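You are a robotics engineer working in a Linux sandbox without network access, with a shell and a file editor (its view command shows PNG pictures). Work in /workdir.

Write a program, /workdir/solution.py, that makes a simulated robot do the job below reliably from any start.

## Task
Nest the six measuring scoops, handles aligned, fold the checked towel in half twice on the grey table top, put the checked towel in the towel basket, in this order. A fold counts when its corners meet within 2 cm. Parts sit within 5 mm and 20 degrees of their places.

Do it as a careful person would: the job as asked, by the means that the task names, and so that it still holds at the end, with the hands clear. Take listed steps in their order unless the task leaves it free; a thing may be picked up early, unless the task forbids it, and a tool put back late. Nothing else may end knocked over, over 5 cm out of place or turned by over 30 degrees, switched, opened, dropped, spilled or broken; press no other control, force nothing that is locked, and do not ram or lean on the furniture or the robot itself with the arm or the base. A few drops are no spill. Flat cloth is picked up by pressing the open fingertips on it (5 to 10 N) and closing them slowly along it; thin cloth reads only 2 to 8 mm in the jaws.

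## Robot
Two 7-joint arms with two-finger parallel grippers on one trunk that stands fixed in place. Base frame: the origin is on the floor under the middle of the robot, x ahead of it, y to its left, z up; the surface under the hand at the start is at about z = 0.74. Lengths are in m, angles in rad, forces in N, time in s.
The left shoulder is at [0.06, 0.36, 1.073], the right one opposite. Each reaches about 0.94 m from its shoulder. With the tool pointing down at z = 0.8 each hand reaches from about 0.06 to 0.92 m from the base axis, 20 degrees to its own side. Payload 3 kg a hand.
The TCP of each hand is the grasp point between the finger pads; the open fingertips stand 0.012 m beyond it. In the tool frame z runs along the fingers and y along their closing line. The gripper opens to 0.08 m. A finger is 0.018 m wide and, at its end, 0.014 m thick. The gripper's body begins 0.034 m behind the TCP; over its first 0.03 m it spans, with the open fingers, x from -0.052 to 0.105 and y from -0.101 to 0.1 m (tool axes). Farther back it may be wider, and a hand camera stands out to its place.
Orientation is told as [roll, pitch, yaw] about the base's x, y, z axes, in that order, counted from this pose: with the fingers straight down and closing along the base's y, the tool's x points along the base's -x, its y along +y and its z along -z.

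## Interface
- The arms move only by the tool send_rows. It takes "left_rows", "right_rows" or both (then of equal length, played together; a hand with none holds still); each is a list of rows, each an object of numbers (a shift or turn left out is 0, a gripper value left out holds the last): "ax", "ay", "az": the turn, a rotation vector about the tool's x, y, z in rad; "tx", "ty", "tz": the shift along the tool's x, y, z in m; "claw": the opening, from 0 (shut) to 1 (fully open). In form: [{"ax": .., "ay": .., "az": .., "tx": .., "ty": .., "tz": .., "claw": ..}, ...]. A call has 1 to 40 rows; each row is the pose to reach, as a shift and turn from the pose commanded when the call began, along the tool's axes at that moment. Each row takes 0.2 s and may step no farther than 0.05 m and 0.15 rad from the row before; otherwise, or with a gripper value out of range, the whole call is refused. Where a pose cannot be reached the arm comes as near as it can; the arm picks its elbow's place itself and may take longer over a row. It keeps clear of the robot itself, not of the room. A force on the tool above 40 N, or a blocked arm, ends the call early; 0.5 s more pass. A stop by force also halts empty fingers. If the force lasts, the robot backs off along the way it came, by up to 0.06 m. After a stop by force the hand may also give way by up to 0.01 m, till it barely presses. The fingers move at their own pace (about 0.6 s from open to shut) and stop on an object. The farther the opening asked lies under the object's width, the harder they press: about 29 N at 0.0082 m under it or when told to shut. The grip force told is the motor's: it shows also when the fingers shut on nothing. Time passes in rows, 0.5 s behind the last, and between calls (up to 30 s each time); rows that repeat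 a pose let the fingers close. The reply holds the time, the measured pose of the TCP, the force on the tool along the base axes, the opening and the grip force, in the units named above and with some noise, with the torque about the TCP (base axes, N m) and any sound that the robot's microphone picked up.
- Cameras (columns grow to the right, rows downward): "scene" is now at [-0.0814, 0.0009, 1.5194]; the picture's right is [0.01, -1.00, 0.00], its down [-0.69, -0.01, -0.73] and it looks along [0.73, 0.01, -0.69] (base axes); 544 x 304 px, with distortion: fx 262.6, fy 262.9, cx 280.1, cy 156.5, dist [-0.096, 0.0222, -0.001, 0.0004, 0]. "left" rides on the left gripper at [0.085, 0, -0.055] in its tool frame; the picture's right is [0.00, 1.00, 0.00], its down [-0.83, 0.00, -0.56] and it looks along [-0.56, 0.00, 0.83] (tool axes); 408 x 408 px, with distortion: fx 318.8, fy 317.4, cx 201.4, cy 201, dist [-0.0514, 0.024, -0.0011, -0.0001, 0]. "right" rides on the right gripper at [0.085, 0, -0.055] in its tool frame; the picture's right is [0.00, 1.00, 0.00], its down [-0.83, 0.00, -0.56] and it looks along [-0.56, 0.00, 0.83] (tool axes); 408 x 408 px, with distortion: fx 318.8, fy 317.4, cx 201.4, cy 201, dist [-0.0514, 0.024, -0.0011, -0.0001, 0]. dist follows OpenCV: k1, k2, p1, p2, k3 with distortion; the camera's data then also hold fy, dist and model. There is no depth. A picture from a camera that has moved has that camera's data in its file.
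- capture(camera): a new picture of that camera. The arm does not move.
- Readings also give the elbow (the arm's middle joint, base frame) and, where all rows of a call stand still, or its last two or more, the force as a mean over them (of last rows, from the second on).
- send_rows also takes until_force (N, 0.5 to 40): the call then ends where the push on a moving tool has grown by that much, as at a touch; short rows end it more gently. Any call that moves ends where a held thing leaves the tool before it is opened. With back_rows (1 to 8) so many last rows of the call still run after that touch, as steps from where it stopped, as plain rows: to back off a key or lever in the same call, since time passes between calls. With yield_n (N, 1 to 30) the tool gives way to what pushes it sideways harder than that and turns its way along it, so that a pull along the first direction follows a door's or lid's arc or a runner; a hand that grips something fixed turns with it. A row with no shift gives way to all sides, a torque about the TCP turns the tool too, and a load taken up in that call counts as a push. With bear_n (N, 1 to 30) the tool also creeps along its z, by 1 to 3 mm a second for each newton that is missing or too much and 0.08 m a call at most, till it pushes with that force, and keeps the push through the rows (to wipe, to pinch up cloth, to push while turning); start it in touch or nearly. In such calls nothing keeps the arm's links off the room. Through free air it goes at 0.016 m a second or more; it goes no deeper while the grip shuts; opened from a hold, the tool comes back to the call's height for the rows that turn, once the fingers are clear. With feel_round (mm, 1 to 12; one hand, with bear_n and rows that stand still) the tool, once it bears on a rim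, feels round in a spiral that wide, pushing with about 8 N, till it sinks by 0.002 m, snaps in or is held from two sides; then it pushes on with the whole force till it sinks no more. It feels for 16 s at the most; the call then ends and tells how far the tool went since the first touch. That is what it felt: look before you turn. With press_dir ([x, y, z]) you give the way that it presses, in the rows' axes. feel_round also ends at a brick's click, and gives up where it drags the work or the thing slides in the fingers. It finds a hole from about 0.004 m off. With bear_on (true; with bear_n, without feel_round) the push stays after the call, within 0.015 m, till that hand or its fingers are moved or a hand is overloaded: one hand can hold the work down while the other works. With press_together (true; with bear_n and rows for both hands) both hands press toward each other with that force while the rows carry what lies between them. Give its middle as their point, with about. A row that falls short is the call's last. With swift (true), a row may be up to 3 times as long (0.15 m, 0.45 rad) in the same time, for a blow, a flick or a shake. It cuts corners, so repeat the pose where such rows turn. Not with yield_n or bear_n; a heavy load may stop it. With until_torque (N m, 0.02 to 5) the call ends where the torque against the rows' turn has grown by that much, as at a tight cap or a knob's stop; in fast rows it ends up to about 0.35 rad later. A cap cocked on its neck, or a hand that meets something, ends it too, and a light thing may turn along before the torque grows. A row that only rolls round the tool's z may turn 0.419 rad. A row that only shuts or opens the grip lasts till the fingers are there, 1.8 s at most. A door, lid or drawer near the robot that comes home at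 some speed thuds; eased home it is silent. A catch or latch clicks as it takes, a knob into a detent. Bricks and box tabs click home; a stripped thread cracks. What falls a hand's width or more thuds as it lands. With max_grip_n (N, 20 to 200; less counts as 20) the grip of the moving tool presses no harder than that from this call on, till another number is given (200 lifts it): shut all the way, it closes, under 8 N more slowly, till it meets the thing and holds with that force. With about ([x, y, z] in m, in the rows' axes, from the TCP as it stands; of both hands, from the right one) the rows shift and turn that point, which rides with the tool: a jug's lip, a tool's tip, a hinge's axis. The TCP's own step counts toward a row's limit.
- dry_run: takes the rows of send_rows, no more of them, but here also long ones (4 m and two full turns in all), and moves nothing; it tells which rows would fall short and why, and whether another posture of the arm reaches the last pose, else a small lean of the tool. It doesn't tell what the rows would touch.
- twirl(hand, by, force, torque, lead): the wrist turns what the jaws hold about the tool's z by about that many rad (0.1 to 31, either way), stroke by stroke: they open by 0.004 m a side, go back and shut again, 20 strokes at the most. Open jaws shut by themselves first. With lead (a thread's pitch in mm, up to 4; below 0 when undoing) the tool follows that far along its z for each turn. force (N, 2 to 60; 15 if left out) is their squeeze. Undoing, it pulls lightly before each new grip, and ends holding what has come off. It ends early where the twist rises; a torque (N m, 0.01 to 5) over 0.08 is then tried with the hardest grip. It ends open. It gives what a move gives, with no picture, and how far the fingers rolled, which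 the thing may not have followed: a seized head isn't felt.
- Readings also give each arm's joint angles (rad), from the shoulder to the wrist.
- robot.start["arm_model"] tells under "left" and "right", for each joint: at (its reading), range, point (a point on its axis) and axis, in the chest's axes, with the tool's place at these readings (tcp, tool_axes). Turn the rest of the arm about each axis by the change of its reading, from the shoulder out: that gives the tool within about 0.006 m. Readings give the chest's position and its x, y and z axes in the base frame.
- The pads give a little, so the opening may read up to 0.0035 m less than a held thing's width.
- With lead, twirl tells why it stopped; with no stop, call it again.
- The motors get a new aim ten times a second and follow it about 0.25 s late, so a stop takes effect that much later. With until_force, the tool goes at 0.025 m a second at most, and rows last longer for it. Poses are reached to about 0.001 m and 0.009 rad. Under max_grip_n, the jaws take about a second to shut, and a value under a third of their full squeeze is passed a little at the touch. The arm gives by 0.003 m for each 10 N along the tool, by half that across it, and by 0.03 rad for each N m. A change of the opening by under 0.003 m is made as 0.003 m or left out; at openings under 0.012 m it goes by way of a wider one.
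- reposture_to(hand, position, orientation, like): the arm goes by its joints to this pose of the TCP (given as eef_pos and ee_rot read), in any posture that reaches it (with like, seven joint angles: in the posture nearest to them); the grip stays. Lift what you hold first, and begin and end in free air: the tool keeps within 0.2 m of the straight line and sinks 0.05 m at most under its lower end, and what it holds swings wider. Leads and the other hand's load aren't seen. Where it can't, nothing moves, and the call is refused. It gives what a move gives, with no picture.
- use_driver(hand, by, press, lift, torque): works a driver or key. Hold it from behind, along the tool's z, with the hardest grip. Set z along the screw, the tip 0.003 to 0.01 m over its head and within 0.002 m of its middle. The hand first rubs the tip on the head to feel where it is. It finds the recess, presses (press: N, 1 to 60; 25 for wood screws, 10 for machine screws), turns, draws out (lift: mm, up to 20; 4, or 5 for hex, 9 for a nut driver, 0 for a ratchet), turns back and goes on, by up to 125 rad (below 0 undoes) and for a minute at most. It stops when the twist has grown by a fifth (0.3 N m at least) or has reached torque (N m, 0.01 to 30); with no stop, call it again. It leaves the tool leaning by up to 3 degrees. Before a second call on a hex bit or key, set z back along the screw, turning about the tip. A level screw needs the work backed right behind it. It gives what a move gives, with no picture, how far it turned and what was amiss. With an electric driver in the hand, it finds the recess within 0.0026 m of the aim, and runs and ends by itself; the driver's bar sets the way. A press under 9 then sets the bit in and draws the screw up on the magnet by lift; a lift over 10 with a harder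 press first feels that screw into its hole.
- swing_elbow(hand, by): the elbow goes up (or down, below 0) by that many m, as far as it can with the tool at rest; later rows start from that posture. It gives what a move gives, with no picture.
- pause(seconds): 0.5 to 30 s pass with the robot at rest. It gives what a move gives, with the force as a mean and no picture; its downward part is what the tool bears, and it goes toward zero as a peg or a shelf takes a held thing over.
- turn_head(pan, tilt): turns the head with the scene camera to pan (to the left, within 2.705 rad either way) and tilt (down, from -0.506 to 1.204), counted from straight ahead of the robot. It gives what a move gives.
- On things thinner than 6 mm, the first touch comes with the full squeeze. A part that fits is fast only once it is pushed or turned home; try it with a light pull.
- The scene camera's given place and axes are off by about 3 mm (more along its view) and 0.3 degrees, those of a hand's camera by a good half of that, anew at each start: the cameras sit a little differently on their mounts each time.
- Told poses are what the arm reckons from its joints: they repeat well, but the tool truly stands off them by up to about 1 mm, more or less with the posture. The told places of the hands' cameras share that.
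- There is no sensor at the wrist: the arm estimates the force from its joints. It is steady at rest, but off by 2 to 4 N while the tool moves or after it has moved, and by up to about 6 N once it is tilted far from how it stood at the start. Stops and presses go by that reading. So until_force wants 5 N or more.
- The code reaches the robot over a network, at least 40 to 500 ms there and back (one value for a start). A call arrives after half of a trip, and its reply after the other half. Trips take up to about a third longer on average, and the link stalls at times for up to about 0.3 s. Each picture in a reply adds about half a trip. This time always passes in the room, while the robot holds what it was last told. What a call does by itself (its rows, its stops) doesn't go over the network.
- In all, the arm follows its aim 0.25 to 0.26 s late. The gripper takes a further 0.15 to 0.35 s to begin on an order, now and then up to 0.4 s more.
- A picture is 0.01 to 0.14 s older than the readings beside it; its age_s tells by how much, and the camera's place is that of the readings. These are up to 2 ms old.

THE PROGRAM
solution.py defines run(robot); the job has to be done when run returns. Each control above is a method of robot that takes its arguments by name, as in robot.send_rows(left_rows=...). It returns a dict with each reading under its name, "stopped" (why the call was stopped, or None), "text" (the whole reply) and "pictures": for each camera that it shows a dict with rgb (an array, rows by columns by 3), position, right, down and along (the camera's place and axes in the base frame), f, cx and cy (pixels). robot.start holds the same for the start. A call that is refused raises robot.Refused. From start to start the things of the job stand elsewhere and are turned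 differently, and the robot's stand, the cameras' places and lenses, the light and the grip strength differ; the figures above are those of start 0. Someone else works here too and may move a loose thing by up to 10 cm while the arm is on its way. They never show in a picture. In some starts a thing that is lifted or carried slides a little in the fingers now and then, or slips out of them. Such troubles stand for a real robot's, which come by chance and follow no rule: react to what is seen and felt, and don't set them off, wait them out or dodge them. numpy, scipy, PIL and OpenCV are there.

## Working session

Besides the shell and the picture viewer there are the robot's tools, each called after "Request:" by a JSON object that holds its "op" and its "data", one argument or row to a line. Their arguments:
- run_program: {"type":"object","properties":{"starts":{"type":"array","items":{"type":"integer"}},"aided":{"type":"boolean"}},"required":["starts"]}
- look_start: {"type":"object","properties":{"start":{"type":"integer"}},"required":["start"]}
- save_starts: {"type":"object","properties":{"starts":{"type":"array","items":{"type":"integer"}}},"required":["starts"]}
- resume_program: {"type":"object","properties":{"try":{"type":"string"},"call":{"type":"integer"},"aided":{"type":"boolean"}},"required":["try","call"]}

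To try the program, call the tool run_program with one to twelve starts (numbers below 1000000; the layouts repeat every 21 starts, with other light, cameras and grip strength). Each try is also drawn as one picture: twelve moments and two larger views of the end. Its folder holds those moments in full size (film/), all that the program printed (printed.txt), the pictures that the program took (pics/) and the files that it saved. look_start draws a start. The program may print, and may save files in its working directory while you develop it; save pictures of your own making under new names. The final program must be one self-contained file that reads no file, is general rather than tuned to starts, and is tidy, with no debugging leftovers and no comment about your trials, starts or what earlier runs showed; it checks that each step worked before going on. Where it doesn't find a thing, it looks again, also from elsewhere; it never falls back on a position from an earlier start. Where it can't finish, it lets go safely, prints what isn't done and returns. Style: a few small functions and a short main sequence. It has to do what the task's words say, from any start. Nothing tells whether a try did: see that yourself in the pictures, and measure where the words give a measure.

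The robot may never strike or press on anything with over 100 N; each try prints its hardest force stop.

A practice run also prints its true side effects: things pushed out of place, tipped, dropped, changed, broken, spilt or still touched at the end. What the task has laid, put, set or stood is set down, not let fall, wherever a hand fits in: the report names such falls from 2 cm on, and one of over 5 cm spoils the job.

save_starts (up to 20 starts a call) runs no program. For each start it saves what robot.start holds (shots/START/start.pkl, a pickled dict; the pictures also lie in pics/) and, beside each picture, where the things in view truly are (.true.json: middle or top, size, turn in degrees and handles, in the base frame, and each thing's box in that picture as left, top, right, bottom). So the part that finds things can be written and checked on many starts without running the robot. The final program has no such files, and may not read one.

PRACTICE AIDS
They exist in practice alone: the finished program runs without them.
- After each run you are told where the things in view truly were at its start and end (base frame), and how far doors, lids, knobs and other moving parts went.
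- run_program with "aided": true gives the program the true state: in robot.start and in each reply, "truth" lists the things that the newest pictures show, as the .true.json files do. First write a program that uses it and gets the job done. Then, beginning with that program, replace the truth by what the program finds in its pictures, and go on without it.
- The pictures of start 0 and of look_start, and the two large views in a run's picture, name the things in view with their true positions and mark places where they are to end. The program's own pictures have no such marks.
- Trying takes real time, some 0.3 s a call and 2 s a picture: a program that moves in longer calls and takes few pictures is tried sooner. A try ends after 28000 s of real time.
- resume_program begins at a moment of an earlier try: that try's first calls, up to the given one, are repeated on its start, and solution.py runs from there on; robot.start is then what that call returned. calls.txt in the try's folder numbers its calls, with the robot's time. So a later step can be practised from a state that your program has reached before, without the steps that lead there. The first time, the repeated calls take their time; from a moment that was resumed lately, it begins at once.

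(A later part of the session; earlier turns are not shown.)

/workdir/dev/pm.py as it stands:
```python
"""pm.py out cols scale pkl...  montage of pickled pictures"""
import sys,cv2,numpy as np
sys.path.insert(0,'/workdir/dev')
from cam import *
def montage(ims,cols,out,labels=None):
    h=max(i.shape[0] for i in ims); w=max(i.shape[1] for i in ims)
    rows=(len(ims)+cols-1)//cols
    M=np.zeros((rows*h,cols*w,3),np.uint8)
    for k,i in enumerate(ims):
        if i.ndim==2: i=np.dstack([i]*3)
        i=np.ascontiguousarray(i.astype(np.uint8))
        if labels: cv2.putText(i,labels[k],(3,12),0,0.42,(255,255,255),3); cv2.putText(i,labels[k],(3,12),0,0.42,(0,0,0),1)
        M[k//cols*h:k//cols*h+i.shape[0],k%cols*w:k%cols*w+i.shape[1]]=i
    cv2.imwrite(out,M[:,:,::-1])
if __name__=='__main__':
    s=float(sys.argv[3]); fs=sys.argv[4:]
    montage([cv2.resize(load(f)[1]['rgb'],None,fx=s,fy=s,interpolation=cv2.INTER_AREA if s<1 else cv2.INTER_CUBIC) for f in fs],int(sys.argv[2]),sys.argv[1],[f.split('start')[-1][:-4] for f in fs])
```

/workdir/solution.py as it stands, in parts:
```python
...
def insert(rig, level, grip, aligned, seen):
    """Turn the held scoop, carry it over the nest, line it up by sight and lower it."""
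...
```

View /workdir/dev/m.png

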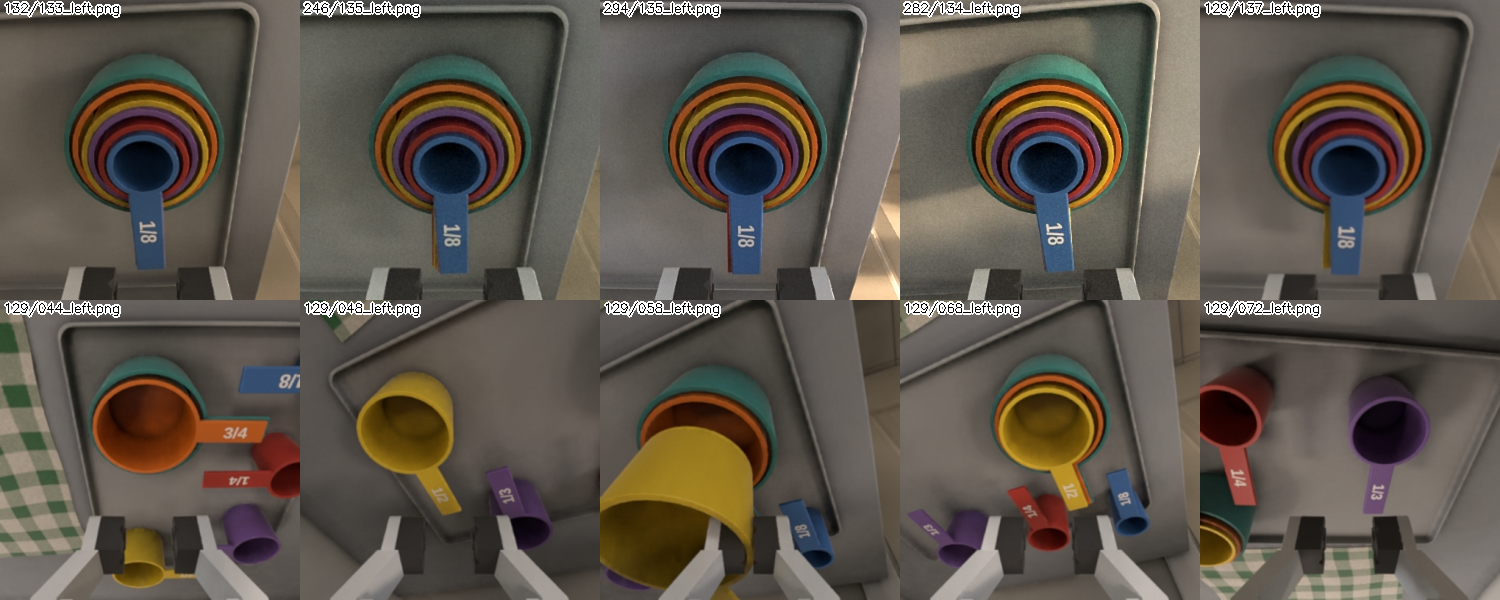

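Request:
{"op": "run_program", "data": {
  "starts": [135,136,137,138,139,140,141,142,143,144,145,146]
}}

```text
start 135: the program ran to its end; ended at 375 s after 207 calls; force stops 0; side effects: none; picture: runs/062_start135/film.png
truly, at the start (base frame, m): orange measuring scoop middle [0.735, 0.331, 0.769], turned 90.0 degrees; yellow measuring scoop middle [0.835, 0.326, 0.769], turned 90.0 degrees; purple measuring scoop middle [0.785, 0.408, 0.769], turned -90.0 degrees; red measuring scoop middle [0.677, 0.412, 0.769], turned -90.0 degrees; blue measuring scoop middle [0.589, 0.423, 0.768], turned -90.0 degrees; checked towel middle [0.691, 0.009, 0.741], its own corners [[0.515, 0.217, 0.741], [0.544, -0.205, 0.741], [0.86, -0.193, 0.741], [0.831, 0.229, 0.742]], 100% lying open; grey table top top [0.78, -0.01, 0.74], turned -90.0 degrees; towel basket top [0.723, -0.39, 0.744], turned -90.0 degrees; door lever middle [0.389, 0.672, 1.021], turned to -0.0 degrees (shut 0.0, open 40.0); teal measuring scoop middle [0.625, 0.335, 0.769], turned 90.0 degrees; draining tray middle [0.723, 0.365, 0.747], turned -90.0 degrees
truly, at the end (base frame, m): orange measuring scoop middle [0.625, 0.336, 0.773], turned 89.0 degrees; yellow measuring scoop middle [0.626, 0.339, 0.777], turned 89.0 degrees; purple measuring scoop middle [0.625, 0.338, 0.781], turned 91.0 degrees; red measuring scoop middle [0.626, 0.341, 0.784], turned 90.0 degrees; blue measuring scoop middle [0.625, 0.341, 0.788], turned 91.0 degrees; checked towel middle [0.725, -0.385, 0.748], its own corners [[0.623, -0.309, 0.746], [0.628, -0.319, 0.748], [0.624, -0.315, 0.75], [0.628, -0.309, 0.745]], 27% lying open; grey table top top [0.78, -0.01, 0.74], turned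 -90.0 degrees; towel basket top [0.723, -0.39, 0.744], turned -90.0 degrees; teal measuring scoop middle [0.625, 0.335, 0.769], turned 90.0 degrees; draining tray middle [0.723, 0.365, 0.747], turned -90.0 degrees; door lever middle [0.389, 0.672, 1.021], turned to -0.0 degrees (shut 0.0, open 40.0); towel basket middle [0.723, -0.39, 0.76], turned -90.0 degrees
truly, parts that move: door lever turns from 0 (shut) to 40 (open) degrees: -0 at the start, -0 to -0 on the way, -0 at the end

start 136: the program ran to its end; ended at 491 s after 229 calls; force stops 0; side effects: none; picture: runs/062_start136/film.png
truly, at the start (base frame, m): orange measuring scoop middle [0.735, 0.231, 0.769], turned 90.0 degrees; yellow measuring scoop middle [0.835, 0.227, 0.769], turned 90.0 degrees; purple measuring scoop middle [0.785, 0.308, 0.769], turned -90.0 degrees; red measuring scoop middle [0.677, 0.312, 0.769], turned -90.0 degrees; blue measuring scoop middle [0.589, 0.323, 0.768], turned -90.0 degrees; checked towel middle [0.696, -0.115, 0.741], its own corners [[0.52, 0.094, 0.741], [0.549, -0.329, 0.741], [0.865, -0.317, 0.741], [0.836, 0.105, 0.742]], 100% lying open; grey table top top [0.78, -0.11, 0.74], turned -90.0 degrees; towel basket top [0.723, -0.49, 0.744], turned -90.0 degrees; door lever middle [0.389, 0.572, 1.021], turned to -0.0 degrees (shut 0.0, open 40.0); teal measuring scoop middle [0.625, 0.236, 0.769], turned 90.0 degrees; draining tray middle [0.723, 0.265, 0.747], turned -90.0 degrees
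truly, at the end (base frame, m): orange measuring scoop middle [0.625, 0.237, 0.773], turned 91.0 degrees; yellow measuring scoop middle [0.625, 0.238, 0.777], turned 90.0 degrees; purple measuring scoop middle [0.625, 0.238, 0.781], turned 90.0 degrees; red measuring scoop middle [0.624, 0.241, 0.784], turned 91.0 degrees; blue measuring scoop middle [0.624, 0.241, 0.788], turned 91.0 degrees; checked towel middle [0.726, -0.488, 0.748], its own corners [[0.621, -0.417, 0.747], [0.628, -0.428, 0.749], [0.629, -0.413, 0.751], [0.625, -0.414, 0.746]], 27% lying open; grey table top top [0.78, -0.11, 0.74], turned -90.0 degrees; towel basket top [0.723, -0.49, 0.744], turned -90.0 degrees; teal measuring scoop middle [0.625, 0.236, 0.769], turned 90.0 degrees; draining tray middle [0.723, 0.265, 0.747], turned -90.0 degrees; door lever middle [0.389, 0.572, 1.021], turned to -0.0 degrees (shut 0.0, open 40.0); towel basket middle [0.723, -0.49, 0.76], turned -90.0 degrees
truly, parts that move: door lever turns from 0 (shut) to 40 (open) degrees: -0 at the start, -0 to -0 on the way, -0 at the end
Trying to nest the purple scoop: it is not in the jaws.

start 137: the program ran to its end; ended at 429 s after 207 calls; force stops 0; side effects: none; picture: runs/062_start137/film.png
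truly, at the start (base frame, m): orange measuring scoop middle [0.735, 0.231, 0.769], turned 90.0 degrees; yellow measuring scoop middle [0.835, 0.226, 0.769], turned 90.0 degrees; purple measuring scoop middle [0.785, 0.308, 0.769], turned -90.0 degrees; red measuring scoop middle [0.677, 0.312, 0.769], turned -90.0 degrees; blue measuring scoop middle [0.589, 0.323, 0.768], turned -90.0 degrees; checked towel middle [0.709, -0.113, 0.741], its own corners [[0.544, 0.104, 0.741], [0.551, -0.319, 0.741], [0.868, -0.324, 0.741], [0.86, 0.099, 0.742]], 100% lying open; grey table top top [0.78, -0.11, 0.74], turned -90.0 degrees; towel basket top [0.723, -0.49, 0.744], turned -90.0 degrees; teal measuring scoop middle [0.625, 0.235, 0.769], turned 90.0 degrees; draining tray middle [0.723, 0.265, 0.747], turned -90.0 degrees; door lever middle [0.389, 0.572, 1.021], turned to -0.0 degrees (shut 0.0, open 40.0)
truly, at the end (base frame, m): orange measuring scoop middle [0.626, 0.237, 0.773], turned 88.0 degrees; yellow measuring scoop middle [0.625, 0.238, 0.777], turned 90.0 degrees; purple measuring scoop middle [0.627, 0.239, 0.781], turned 90.0 degrees; red measuring scoop middle [0.625, 0.241, 0.784], turned 91.0 degrees; blue measuring scoop middle [0.624, 0.24, 0.788], turned 91.0 degrees; checked towel middle [0.726, -0.485, 0.749], its own corners [[0.621, -0.414, 0.747], [0.628, -0.423, 0.748], [0.624, -0.419, 0.75], [0.624, -0.413, 0.745]], 27% lying open; grey table top top [0.78, -0.11, 0.74], turned -90.0 degrees; towel basket top [0.723, -0.49, 0.744], turned -90.0 degrees; teal measuring scoop middle [0.625, 0.235, 0.769], turned 90.0 degrees; draining tray middle [0.723, 0.265, 0.747], turned -90.0 degrees; door lever middle [0.389, 0.572, 1.021],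 turned to -0.0 degrees (shut 0.0, open 40.0); towel basket middle [0.723, -0.49, 0.76], turned -90.0 degrees
truly, parts that move: door lever turns from 0 (shut) to 40 (open) degrees: -0 at the start, -0 to -0 on the way, -0 at the end

start 138: the program ran to its end; ended at 400 s after 207 calls; force stops 0; side effects: none; picture: runs/062_start138/film.png
truly, at the start (base frame, m): orange measuring scoop middle [0.735, 0.231, 0.769], turned 90.0 degrees; yellow measuring scoop middle [0.835, 0.227, 0.769], turned 90.0 degrees; purple measuring scoop middle [0.785, 0.308, 0.769], turned -90.0 degrees; red measuring scoop middle [0.677, 0.312, 0.769], turned -90.0 degrees; blue measuring scoop middle [0.589, 0.323, 0.768], turned -90.0 degrees; checked towel middle [0.718, -0.133, 0.741], its own corners [[0.541, 0.075, 0.741], [0.572, -0.347, 0.741], [0.888, -0.334, 0.741], [0.857, 0.088, 0.742]], 100% lying open; grey table top top [0.78, -0.11, 0.74], turned -90.0 degrees; towel basket top [0.723, -0.49, 0.744], turned -90.0 degrees; door lever middle [0.389, 0.572, 1.021], turned to -0.0 degrees (shut 0.0, open 40.0); teal measuring scoop middle [0.625, 0.236, 0.769], turned 90.0 degrees; draining tray middle [0.723, 0.265, 0.747], turned -90.0 degrees
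truly, at the end (base frame, m): orange measuring scoop middle [0.625, 0.238, 0.773], turned 90.0 degrees; yellow measuring scoop middle [0.625, 0.239, 0.777], turned 89.0 degrees; purple measuring scoop middle [0.626, 0.239, 0.781], turned 91.0 degrees; red measuring scoop middle [0.625, 0.242, 0.784], turned 90.0 degrees; blue measuring scoop middle [0.624, 0.241, 0.788], turned 91.0 degrees; checked towel middle [0.728, -0.483, 0.749], its own corners [[0.622, -0.411, 0.746], [0.634, -0.415, 0.748], [0.626, -0.415, 0.75], [0.633, -0.406, 0.745]], 26% lying open; grey table top top [0.78, -0.11, 0.74], turned -90.0 degrees; towel basket top [0.723, -0.49, 0.744], turned -90.0 degrees; teal measuring scoop middle [0.625, 0.236, 0.769], turned 90.0 degrees; draining tray middle [0.723, 0.265, 0.747], turned -90.0 degrees; door lever middle [0.389, 0.572, 1.021], turned to -0.0 degrees (shut 0.0, open 40.0); towel basket middle [0.723, -0.49, 0.76], turned -90.0 degrees
truly, parts that move: door lever turns from 0 (shut) to 40 (open) degrees: -0 at the start, -0 to -0 on the way, -0 at the end

start 139: the program ran to its end; ended at 381 s after 205 calls; force stops 0; side effects: none; picture: runs/062_start139/film.png
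truly, at the start (base frame, m): orange measuring scoop middle [0.735, 0.281, 0.769], turned 90.0 degrees; yellow measuring scoop middle [0.835, 0.276, 0.769], turned 90.0 degrees; purple measuring scoop middle [0.785, 0.358, 0.769], turned -90.0 degrees; red measuring scoop middle [0.677, 0.362, 0.769], turned -90.0 degrees; blue measuring scoop middle [0.589, 0.373, 0.768], turned -90.0 degrees; checked towel middle [0.713, -0.083, 0.741], its own corners [[0.537, 0.125, 0.741], [0.566, -0.297, 0.741], [0.882, -0.286, 0.741], [0.853, 0.137, 0.742]], 100% lying open; grey table top top [0.78, -0.06, 0.74], turned -90.0 degrees; towel basket top [0.723, -0.44, 0.744], turned -90.0 degrees; teal measuring scoop middle [0.625, 0.285, 0.769], turned 90.0 degrees; door lever middle [0.389, 0.622, 1.021], turned to -0.0 degrees (shut 0.0, open 40.0); draining tray middle [0.723, 0.315, 0.747], turned -90.0 degrees
truly, at the end (base frame, m): orange measuring scoop middle [0.624, 0.286, 0.773], turned 92.0 degrees; yellow measuring scoop middle [0.625, 0.287, 0.777], turned 89.0 degrees; purple measuring scoop middle [0.626, 0.289, 0.781], turned 90.0 degrees; red measuring scoop middle [0.624, 0.291, 0.784], turned 92.0 degrees; blue measuring scoop middle [0.623, 0.29, 0.788], turned 92.0 degrees; checked towel middle [0.73, -0.433, 0.748], its own corners [[0.623, -0.367, 0.747], [0.634, -0.363, 0.748], [0.624, -0.364, 0.749], [0.631, -0.36, 0.745]], 26% lying open; grey table top top [0.78, -0.06, 0.74], turned -90.0 degrees; towel basket top [0.723, -0.44, 0.744], turned -90.0 degrees; teal measuring scoop middle [0.625, 0.285, 0.769], turned 90.0 degrees; draining tray middle [0.723, 0.315, 0.747], turned -90.0 degrees; door lever middle [0.389, 0.622, 1.021],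 turned to -0.0 degrees (shut 0.0, open 40.0); towel basket middle [0.723, -0.44, 0.76], turned -90.0 degrees
truly, parts that move: door lever turns from 0 (shut) to 40 (open) degrees: -0 at the start, -0 to -0 on the way, -0 at the end

start 140: the program ran to its end; ended at 418 s after 208 calls; force stops 0; side effects: none; picture: runs/062_start140/film.png
truly, at the start (base frame, m): orange measuring scoop middle [0.735, 0.281, 0.769], turned 90.0 degrees; yellow measuring scoop middle [0.835, 0.276, 0.769], turned 90.0 degrees; purple measuring scoop middle [0.785, 0.358, 0.769], turned -90.0 degrees; red measuring scoop middle [0.677, 0.362, 0.769], turned -90.0 degrees; blue measuring scoop middle [0.589, 0.373, 0.768], turned -90.0 degrees; checked towel middle [0.716, -0.063, 0.741], its own corners [[0.54, 0.145, 0.741], [0.57, -0.277, 0.741], [0.886, -0.265, 0.741], [0.856, 0.157, 0.742]], 100% lying open; grey table top top [0.78, -0.06, 0.74], turned -90.0 degrees; towel basket top [0.723, -0.44, 0.744], turned -90.0 degrees; teal measuring scoop middle [0.625, 0.285, 0.769], turned 90.0 degrees; draining tray middle [0.723, 0.315, 0.747], turned -90.0 degrees; door lever middle [0.389, 0.622, 1.021], turned to -0.0 degrees (shut 0.0, open 40.0); towel basket middle [0.723, -0.44, 0.76], turned -90.0 degrees
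truly, at the end (base frame, m): orange measuring scoop middle [0.625, 0.286, 0.773], turned 90.0 degrees; yellow measuring scoop middle [0.626, 0.288, 0.777], turned 89.0 degrees; purple measuring scoop middle [0.626, 0.288, 0.781], turned 91.0 degrees; red measuring scoop middle [0.626, 0.292, 0.784], turned 90.0 degrees; blue measuring scoop middle [0.624, 0.292, 0.788], turned 92.0 degrees; checked towel middle [0.726, -0.434, 0.749], its own corners [[0.618, -0.37, 0.748], [0.629, -0.37, 0.75], [0.625, -0.366, 0.752], [0.622, -0.362, 0.745]], 27% lying open; grey table top top [0.78, -0.06, 0.74], turned -90.0 degrees; towel basket top [0.723, -0.44, 0.744], turned -90.0 degrees; teal measuring scoop middle [0.625, 0.285, 0.769], turned 90.0 degrees; draining tray middle [0.723, 0.315, 0.747], turned -90.0 degrees; door lever middle [0.389, 0.622, 1.021], turned to -0.0 degrees (shut 0.0, open 40.0); towel basket middle [0.723, -0.44, 0.76], turned -90.0 degrees
truly, parts that move: door lever turns from 0 (shut) to 40 (open) degrees: -0 at the start, -0 to -0 on the way, -0 at the end

start 141: the program ran to its end; ended at 398 s after 205 calls; force stops 0; side effects: none; picture: runs/062_start141/film.png
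truly, at the start (base frame, m): orange measuring scoop middle [0.735, 0.281, 0.769], turned 90.0 degrees; yellow measuring scoop middle [0.835, 0.276, 0.769], turned 90.0 degrees; purple measuring scoop middle [0.785, 0.358, 0.769], turned -90.0 degrees; red measuring scoop middle [0.677, 0.362, 0.769], turned -90.0 degrees; blue measuring scoop middle [0.589, 0.373, 0.768], turned -90.0 degrees; checked towel middle [0.733, -0.043, 0.741], its own corners [[0.551, 0.16, 0.741], [0.592, -0.261, 0.741], [0.908, -0.241, 0.741], [0.867, 0.181, 0.742]], 100% lying open; grey table top top [0.78, -0.06, 0.74], turned -90.0 degrees; towel basket top [0.723, -0.44, 0.744], turned -90.0 degrees; teal measuring scoop middle [0.625, 0.285, 0.769], turned 90.0 degrees; door lever middle [0.389, 0.622, 1.021], turned to -0.0 degrees (shut 0.0, open 40.0); draining tray middle [0.723, 0.315, 0.747], turned -90.0 degrees
truly, at the end (base frame, m): orange measuring scoop middle [0.626, 0.287, 0.773], turned 90.0 degrees; yellow measuring scoop middle [0.626, 0.288, 0.777], turned 89.0 degrees; purple measuring scoop middle [0.625, 0.288, 0.781], turned 90.0 degrees; red measuring scoop middle [0.626, 0.291, 0.784], turned 90.0 degrees; blue measuring scoop middle [0.624, 0.292, 0.788], turned 91.0 degrees; checked towel middle [0.723, -0.431, 0.748], its own corners [[0.618, -0.366, 0.746], [0.625, -0.365, 0.748], [0.62, -0.361, 0.75], [0.626, -0.358, 0.745]], 28% lying open; grey table top top [0.78, -0.06, 0.74], turned -90.0 degrees; towel basket top [0.723, -0.44, 0.744], turned -90.0 degrees; teal measuring scoop middle [0.625, 0.285, 0.769], turned 90.0 degrees; draining tray middle [0.723, 0.315, 0.747], turned -90.0 degrees; door lever middle [0.389, 0.622, 1.021],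 turned to -0.0 degrees (shut 0.0, open 40.0); towel basket middle [0.723, -0.44, 0.76], turned -90.0 degrees
truly, parts that move: door lever turns from 0 (shut) to 40 (open) degrees: -0 at the start, -0 to -0 on the way, -0 at the end

start 142: the program ran to its end; ended at 404 s after 205 calls; force stops 0; side effects: none; picture: runs/062_start142/film.png
truly, at the start (base frame, m): orange measuring scoop middle [0.735, 0.281, 0.769], turned 90.0 degrees; yellow measuring scoop middle [0.835, 0.276, 0.769], turned 90.0 degrees; purple measuring scoop middle [0.785, 0.358, 0.769], turned -90.0 degrees; red measuring scoop middle [0.677, 0.362, 0.769], turned -90.0 degrees; blue measuring scoop middle [0.589, 0.373, 0.768], turned -90.0 degrees; checked towel middle [0.732, -0.063, 0.741], its own corners [[0.587, 0.168, 0.741], [0.557, -0.254, 0.741], [0.871, -0.287, 0.741], [0.902, 0.135, 0.742]], 100% lying open; grey table top top [0.78, -0.06, 0.74], turned -90.0 degrees; towel basket top [0.723, -0.44, 0.744], turned -90.0 degrees; door lever middle [0.389, 0.622, 1.021], turned to -0.0 degrees (shut 0.0, open 40.0); teal measuring scoop middle [0.625, 0.285, 0.769], turned 90.0 degrees; draining tray middle [0.723, 0.315, 0.747], turned -90.0 degrees
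truly, at the end (base frame, m): orange measuring scoop middle [0.625, 0.289, 0.773], turned 90.0 degrees; yellow measuring scoop middle [0.625, 0.288, 0.777], turned 89.0 degrees; purple measuring scoop middle [0.626, 0.289, 0.781], turned 90.0 degrees; red measuring scoop middle [0.629, 0.29, 0.784], turned 88.0 degrees; blue measuring scoop middle [0.625, 0.291, 0.788], turned 91.0 degrees; checked towel middle [0.724, -0.44, 0.748], its own corners [[0.623, -0.368, 0.746], [0.625, -0.372, 0.748], [0.626, -0.363, 0.749], [0.625, -0.365, 0.745]], 27% lying open; grey table top top [0.78, -0.06, 0.74], turned -90.0 degrees; towel basket top [0.723, -0.44, 0.744], turned -90.0 degrees; teal measuring scoop middle [0.625, 0.285, 0.769], turned 90.0 degrees; draining tray middle [0.723, 0.315, 0.747], turned -90.0 degrees; door lever middle [0.389, 0.622, 1.021], turned to -0.0 degrees (shut 0.0, open 40.0); towel basket middle [0.723, -0.44, 0.76], turned -90.0 degrees
truly, parts that move: door lever turns from 0 (shut) to 40 (open) degrees: -0 at the start, -0 to -0 on the way, -0 at the end

start 143: the program ran to its end; ended at 391 s after 207 calls; force stops 0; side effects: none; picture: runs/062_start143/film.png
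truly, at the start (base frame, m): orange measuring scoop middle [0.735, 0.381, 0.769], turned 90.0 degrees; yellow measuring scoop middle [0.835, 0.377, 0.769], turned 90.0 degrees; purple measuring scoop middle [0.785, 0.458, 0.769], turned -90.0 degrees; red measuring scoop middle [0.677, 0.462, 0.769], turned -90.0 degrees; blue measuring scoop middle [0.589, 0.473, 0.768], turned -90.0 degrees; checked towel middle [0.774, 0.058, 0.741], its own corners [[0.601, 0.269, 0.741], [0.624, -0.153, 0.741], [0.94, -0.147, 0.741], [0.917, 0.276, 0.742]], 100% lying open; grey table top top [0.78, 0.04, 0.74], turned -90.0 degrees; towel basket top [0.723, -0.34, 0.744], turned -90.0 degrees; teal measuring scoop middle [0.625, 0.386, 0.769], turned 90.0 degrees; door lever middle [0.389, 0.722, 1.021], turned to -0.0 degrees (shut 0.0, open 40.0); draining tray middle [0.723, 0.415, 0.747], turned -90.0 degrees; towel basket middle [0.723, -0.34, 0.76], turned -90.0 degrees
truly, at the end (base frame, m): orange measuring scoop middle [0.626, 0.387, 0.773], turned 88.0 degrees; yellow measuring scoop middle [0.626, 0.389, 0.777], turned 91.0 degrees; purple measuring scoop middle [0.626, 0.389, 0.781], turned 91.0 degrees; red measuring scoop middle [0.624, 0.392, 0.784], turned 95.0 degrees; blue measuring scoop middle [0.625, 0.392, 0.788], turned 91.0 degrees; checked towel middle [0.726, -0.338, 0.748], its own corners [[0.622, -0.264, 0.747], [0.63, -0.27, 0.748], [0.629, -0.264, 0.75], [0.625, -0.265, 0.745]], 27% lying open; grey table top top [0.78, 0.04, 0.74], turned -90.0 degrees; towel basket top [0.723, -0.34, 0.744], turned -90.0 degrees; teal measuring scoop middle [0.625, 0.385, 0.769], turned 90.0 degrees; draining tray middle [0.723, 0.415, 0.747], turned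 -90.0 degrees; door lever middle [0.389, 0.722, 1.021], turned to -0.0 degrees (shut 0.0, open 40.0); towel basket middle [0.723, -0.34, 0.76], turned -90.0 degrees
truly, parts that move: door lever turns from 0 (shut) to 40 (open) degrees: -0 at the start, -0 to -0 on the way, -0 at the end

start 144: the program ran to its end; ended at 391 s after 205 calls; force stops 0; side effects: none; picture: runs/062_start144/film.png
truly, at the start (base frame, m): orange measuring scoop middle [0.735, 0.281, 0.769], turned 90.0 degrees; yellow measuring scoop middle [0.835, 0.277, 0.769], turned 90.0 degrees; purple measuring scoop middle [0.785, 0.358, 0.769], turned -90.0 degrees; red measuring scoop middle [0.677, 0.362, 0.769], turned -90.0 degrees; blue measuring scoop middle [0.589, 0.373, 0.768], turned -90.0 degrees; checked towel middle [0.707, -0.066, 0.741], its own corners [[0.516, 0.129, 0.741], [0.577, -0.29, 0.741], [0.891, -0.255, 0.741], [0.83, 0.164, 0.742]], 100% lying open; grey table top top [0.78, -0.06, 0.74], turned -90.0 degrees; towel basket top [0.723, -0.44, 0.744], turned -90.0 degrees; door lever middle [0.389, 0.622, 1.021], turned to -0.0 degrees (shut 0.0, open 40.0); teal measuring scoop middle [0.625, 0.286, 0.769], turned 90.0 degrees; draining tray middle [0.723, 0.315, 0.747], turned -90.0 degrees; towel basket middle [0.723, -0.44, 0.76], turned -90.0 degrees
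truly, at the end (base frame, m): orange measuring scoop middle [0.622, 0.287, 0.773], turned 95.0 degrees; yellow measuring scoop middle [0.626, 0.288, 0.777], turned 89.0 degrees; purple measuring scoop middle [0.625, 0.288, 0.781], turned 90.0 degrees; red measuring scoop middle [0.622, 0.291, 0.784], turned 96.0 degrees; blue measuring scoop middle [0.625, 0.291, 0.788], turned 91.0 degrees; checked towel middle [0.722, -0.427, 0.748], its own corners [[0.614, -0.36, 0.747], [0.628, -0.36, 0.749], [0.619, -0.361, 0.75], [0.622, -0.352, 0.745]], 28% lying open; grey table top top [0.78, -0.06, 0.74], turned -90.0 degrees; towel basket top [0.723, -0.44, 0.744], turned -90.0 degrees; teal measuring scoop middle [0.625, 0.286, 0.769], turned 90.0 degrees; draining tray middle [0.723, 0.315, 0.747], turned -90.0 degrees; door lever middle [0.389, 0.622, 1.021], turned to -0.0 degrees (shut 0.0, open 40.0); towel basket middle [0.723, -0.44, 0.76], turned -90.0 degrees
truly, parts that move: door lever turns from 0 (shut) to 40 (open) degrees: -0 at the start, -0 to -0 on the way, -0 at the end

start 145: the program ran to its end; ended at 431 s after 205 calls; force stops 0; side effects: none; picture: runs/062_start145/film.png
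truly, at the start (base frame, m): orange measuring scoop middle [0.735, 0.281, 0.769], turned 90.0 degrees; yellow measuring scoop middle [0.835, 0.277, 0.769], turned 90.0 degrees; purple measuring scoop middle [0.785, 0.358, 0.769], turned -90.0 degrees; red measuring scoop middle [0.677, 0.362, 0.769], turned -90.0 degrees; blue measuring scoop middle [0.589, 0.373, 0.768], turned -90.0 degrees; checked towel middle [0.765, -0.077, 0.741], its own corners [[0.599, 0.139, 0.741], [0.609, -0.284, 0.741], [0.925, -0.286, 0.741], [0.915, 0.137, 0.742]], 100% lying open; grey table top top [0.78, -0.06, 0.74], turned -90.0 degrees; towel basket top [0.723, -0.44, 0.744], turned -90.0 degrees; teal measuring scoop middle [0.625, 0.286, 0.769], turned 90.0 degrees; draining tray middle [0.723, 0.315, 0.747], turned -90.0 degrees; door lever middle [0.389, 0.622, 1.021], turned to -0.0 degrees (shut 0.0, open 40.0); towel basket middle [0.723, -0.44, 0.76], turned -90.0 degrees
truly, at the end (base frame, m): orange measuring scoop middle [0.625, 0.287, 0.773], turned 91.0 degrees; yellow measuring scoop middle [0.625, 0.288, 0.777], turned 90.0 degrees; purple measuring scoop middle [0.626, 0.288, 0.781], turned 91.0 degrees; red measuring scoop middle [0.626, 0.291, 0.784], turned 88.0 degrees; blue measuring scoop middle [0.625, 0.293, 0.788], turned 90.0 degrees; checked towel middle [0.723, -0.438, 0.748], its own corners [[0.62, -0.363, 0.746], [0.628, -0.369, 0.748], [0.627, -0.362, 0.75], [0.625, -0.363, 0.745]], 27% lying open; grey table top top [0.78, -0.06, 0.74], turned -90.0 degrees; towel basket top [0.723, -0.44, 0.744], turned -90.0 degrees; teal measuring scoop middle [0.625, 0.286, 0.769], turned 90.0 degrees; draining tray middle [0.723, 0.315, 0.747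], turned -90.0 degrees; door lever middle [0.389, 0.622, 1.021], turned to -0.0 degrees (shut 0.0, open 40.0); towel basket middle [0.723, -0.44, 0.76], turned -90.0 degrees
truly, parts that move: door lever turns from 0 (shut) to 40 (open) degrees: -0 at the start, -0 to -0 on the way, -0 at the end

start 146: the program ran to its end; ended at 406 s after 207 calls; force stops 0; side effects: none; picture: runs/062_start146/film.png
truly, at the start (base frame, m): orange measuring scoop middle [0.735, 0.381, 0.769], turned 90.0 degrees; yellow measuring scoop middle [0.835, 0.376, 0.769], turned 90.0 degrees; purple measuring scoop middle [0.785, 0.458, 0.769], turned -90.0 degrees; red measuring scoop middle [0.677, 0.462, 0.769], turned -90.0 degrees; blue measuring scoop middle [0.589, 0.473, 0.768], turned -90.0 degrees; checked towel middle [0.748, 0.018, 0.741], its own corners [[0.574, 0.228, 0.741], [0.599, -0.195, 0.741], [0.916, -0.186, 0.741], [0.89, 0.237, 0.742]], 100% lying open; grey table top top [0.781, 0.04, 0.74], turned -90.0 degrees; towel basket top [0.723, -0.34, 0.744], turned -90.0 degrees; teal measuring scoop middle [0.625, 0.385, 0.769], turned 90.0 degrees; door lever middle [0.389, 0.722, 1.021], turned to -0.0 degrees (shut 0.0, open 40.0); draining tray middle [0.723, 0.415, 0.747], turned -90.0 degrees
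truly, at the end (base frame, m): orange measuring scoop middle [0.626, 0.387, 0.773], turned 90.0 degrees; yellow measuring scoop middle [0.624, 0.387, 0.777], turned 92.0 degrees; purple measuring scoop middle [0.625, 0.389, 0.781], turned 91.0 degrees; red measuring scoop middle [0.625, 0.39, 0.784], turned 91.0 degrees; blue measuring scoop middle [0.625, 0.391, 0.788], turned 91.0 degrees; checked towel middle [0.728, -0.335, 0.749], its own corners [[0.625, -0.264, 0.746], [0.634, -0.262, 0.748], [0.629, -0.261, 0.749], [0.633, -0.261, 0.745]], 26% lying open; grey table top top [0.781, 0.04, 0.74], turned -90.0 degrees; towel basket top [0.723, -0.34, 0.744], turned -90.0 degrees; teal measuring scoop middle [0.625, 0.385, 0.769], turned 90.0 degrees; draining tray middle [0.723, 0.415, 0.747], turned -90.0 degrees; door lever middle [0.389, 0.722, 1.021], turned to -0.0 degrees (shut 0.0, open 40.0); towel basket middle [0.723, -0.34, 0.76], turned -90.0 degrees
truly, parts that move: door lever turns from 0 (shut) to 40 (open) degrees: -0 at the start, -0 to -0 on the way, -0 at the end
```

```bash
cd /workdir && python3 - <<'E'
import sys; sys.path.insert(0,'dev')
from pm import montage
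import cv2,glob
ims=[];lab=[]
def add(f,s=250):
    ims.append(cv2.resize(cv2.imread(f)[:,:,::-1],(s,s),interpolation=cv2.INTER_AREA)); lab.append(f.split('start')[1].replace('/pics','').replace('.png',''))
for d,k in (('061_start123',11),('061_start133',5),('062_start136',11)):
    l=sorted(glob.glob(f'runs/{d}/pics/*_left.png'))
    for f in [l[1]]+l[k:k+5]: add(f)
for s in range(135,147):
    add(sorted(glob.glob(f'runs/062_start{s}/pics/*_right.png'))[-1])
montage(ims,6,'dev/m.png',lab)
E
cmp solution.py runs/062_start146/solution.py && echo "file unchanged"; python3 dev/unused.py solution.py; grep -nE "open\(|imwrite|pickle|truth|#" solution.py | grep -v -- "-----"; cat runs/06[012]_*/printed.txt | sort | uniq -c
```

```text
file unchanged
unused method __init__
unused method __init__
unused method __init__
unused run
long fallen_pose 27
long fold_over 26
unused local is_folded_once rig
unused local is_folded_twice rig
long lay_in_basket 29
undefined set()
606:    if not -2.5 < yaw < 2.1:  # beyond the wrist's range: only turn it, for the next round to right it
655:    except Trouble:  # the scoop may be perched on the nest and hide its outline
      1 Trying to nest the orange scoop: the fingers met something.
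      3 Trying to nest the purple scoop: it is not in the jaws.
      1 Trying to nest the yellow scoop: the fingers met something.
```

View /workdir/dev/m.png

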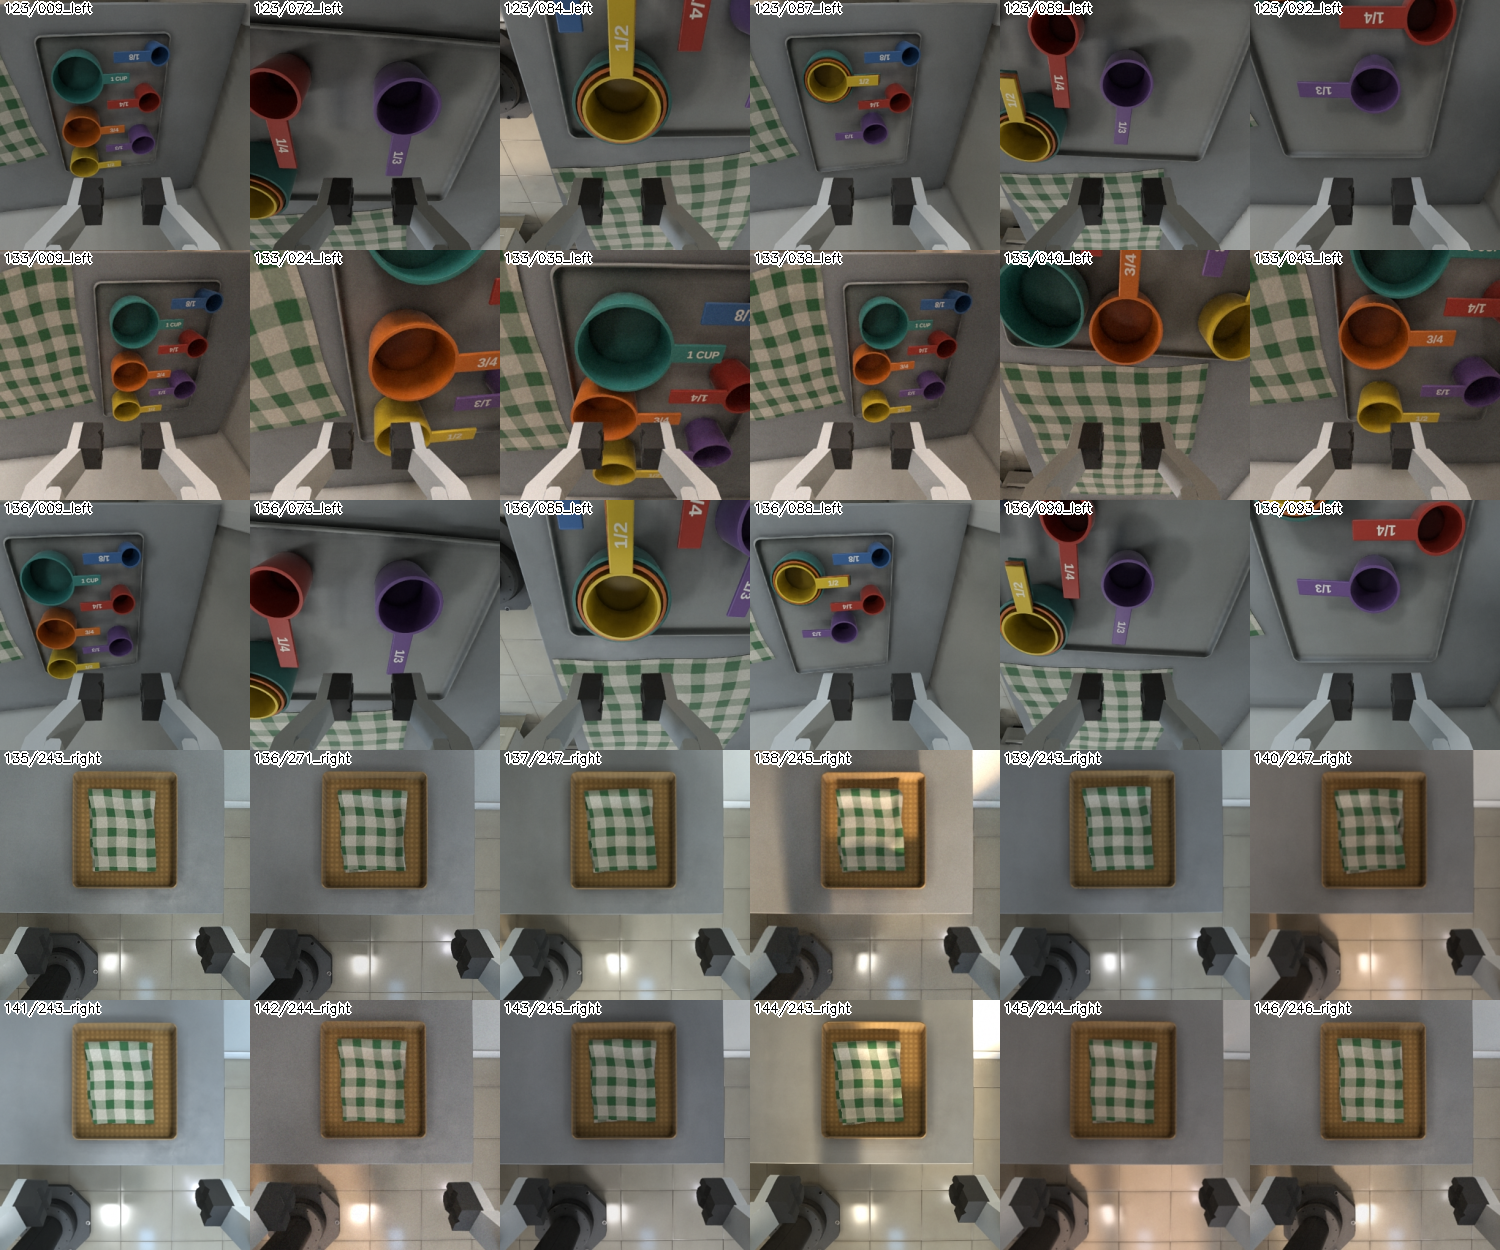

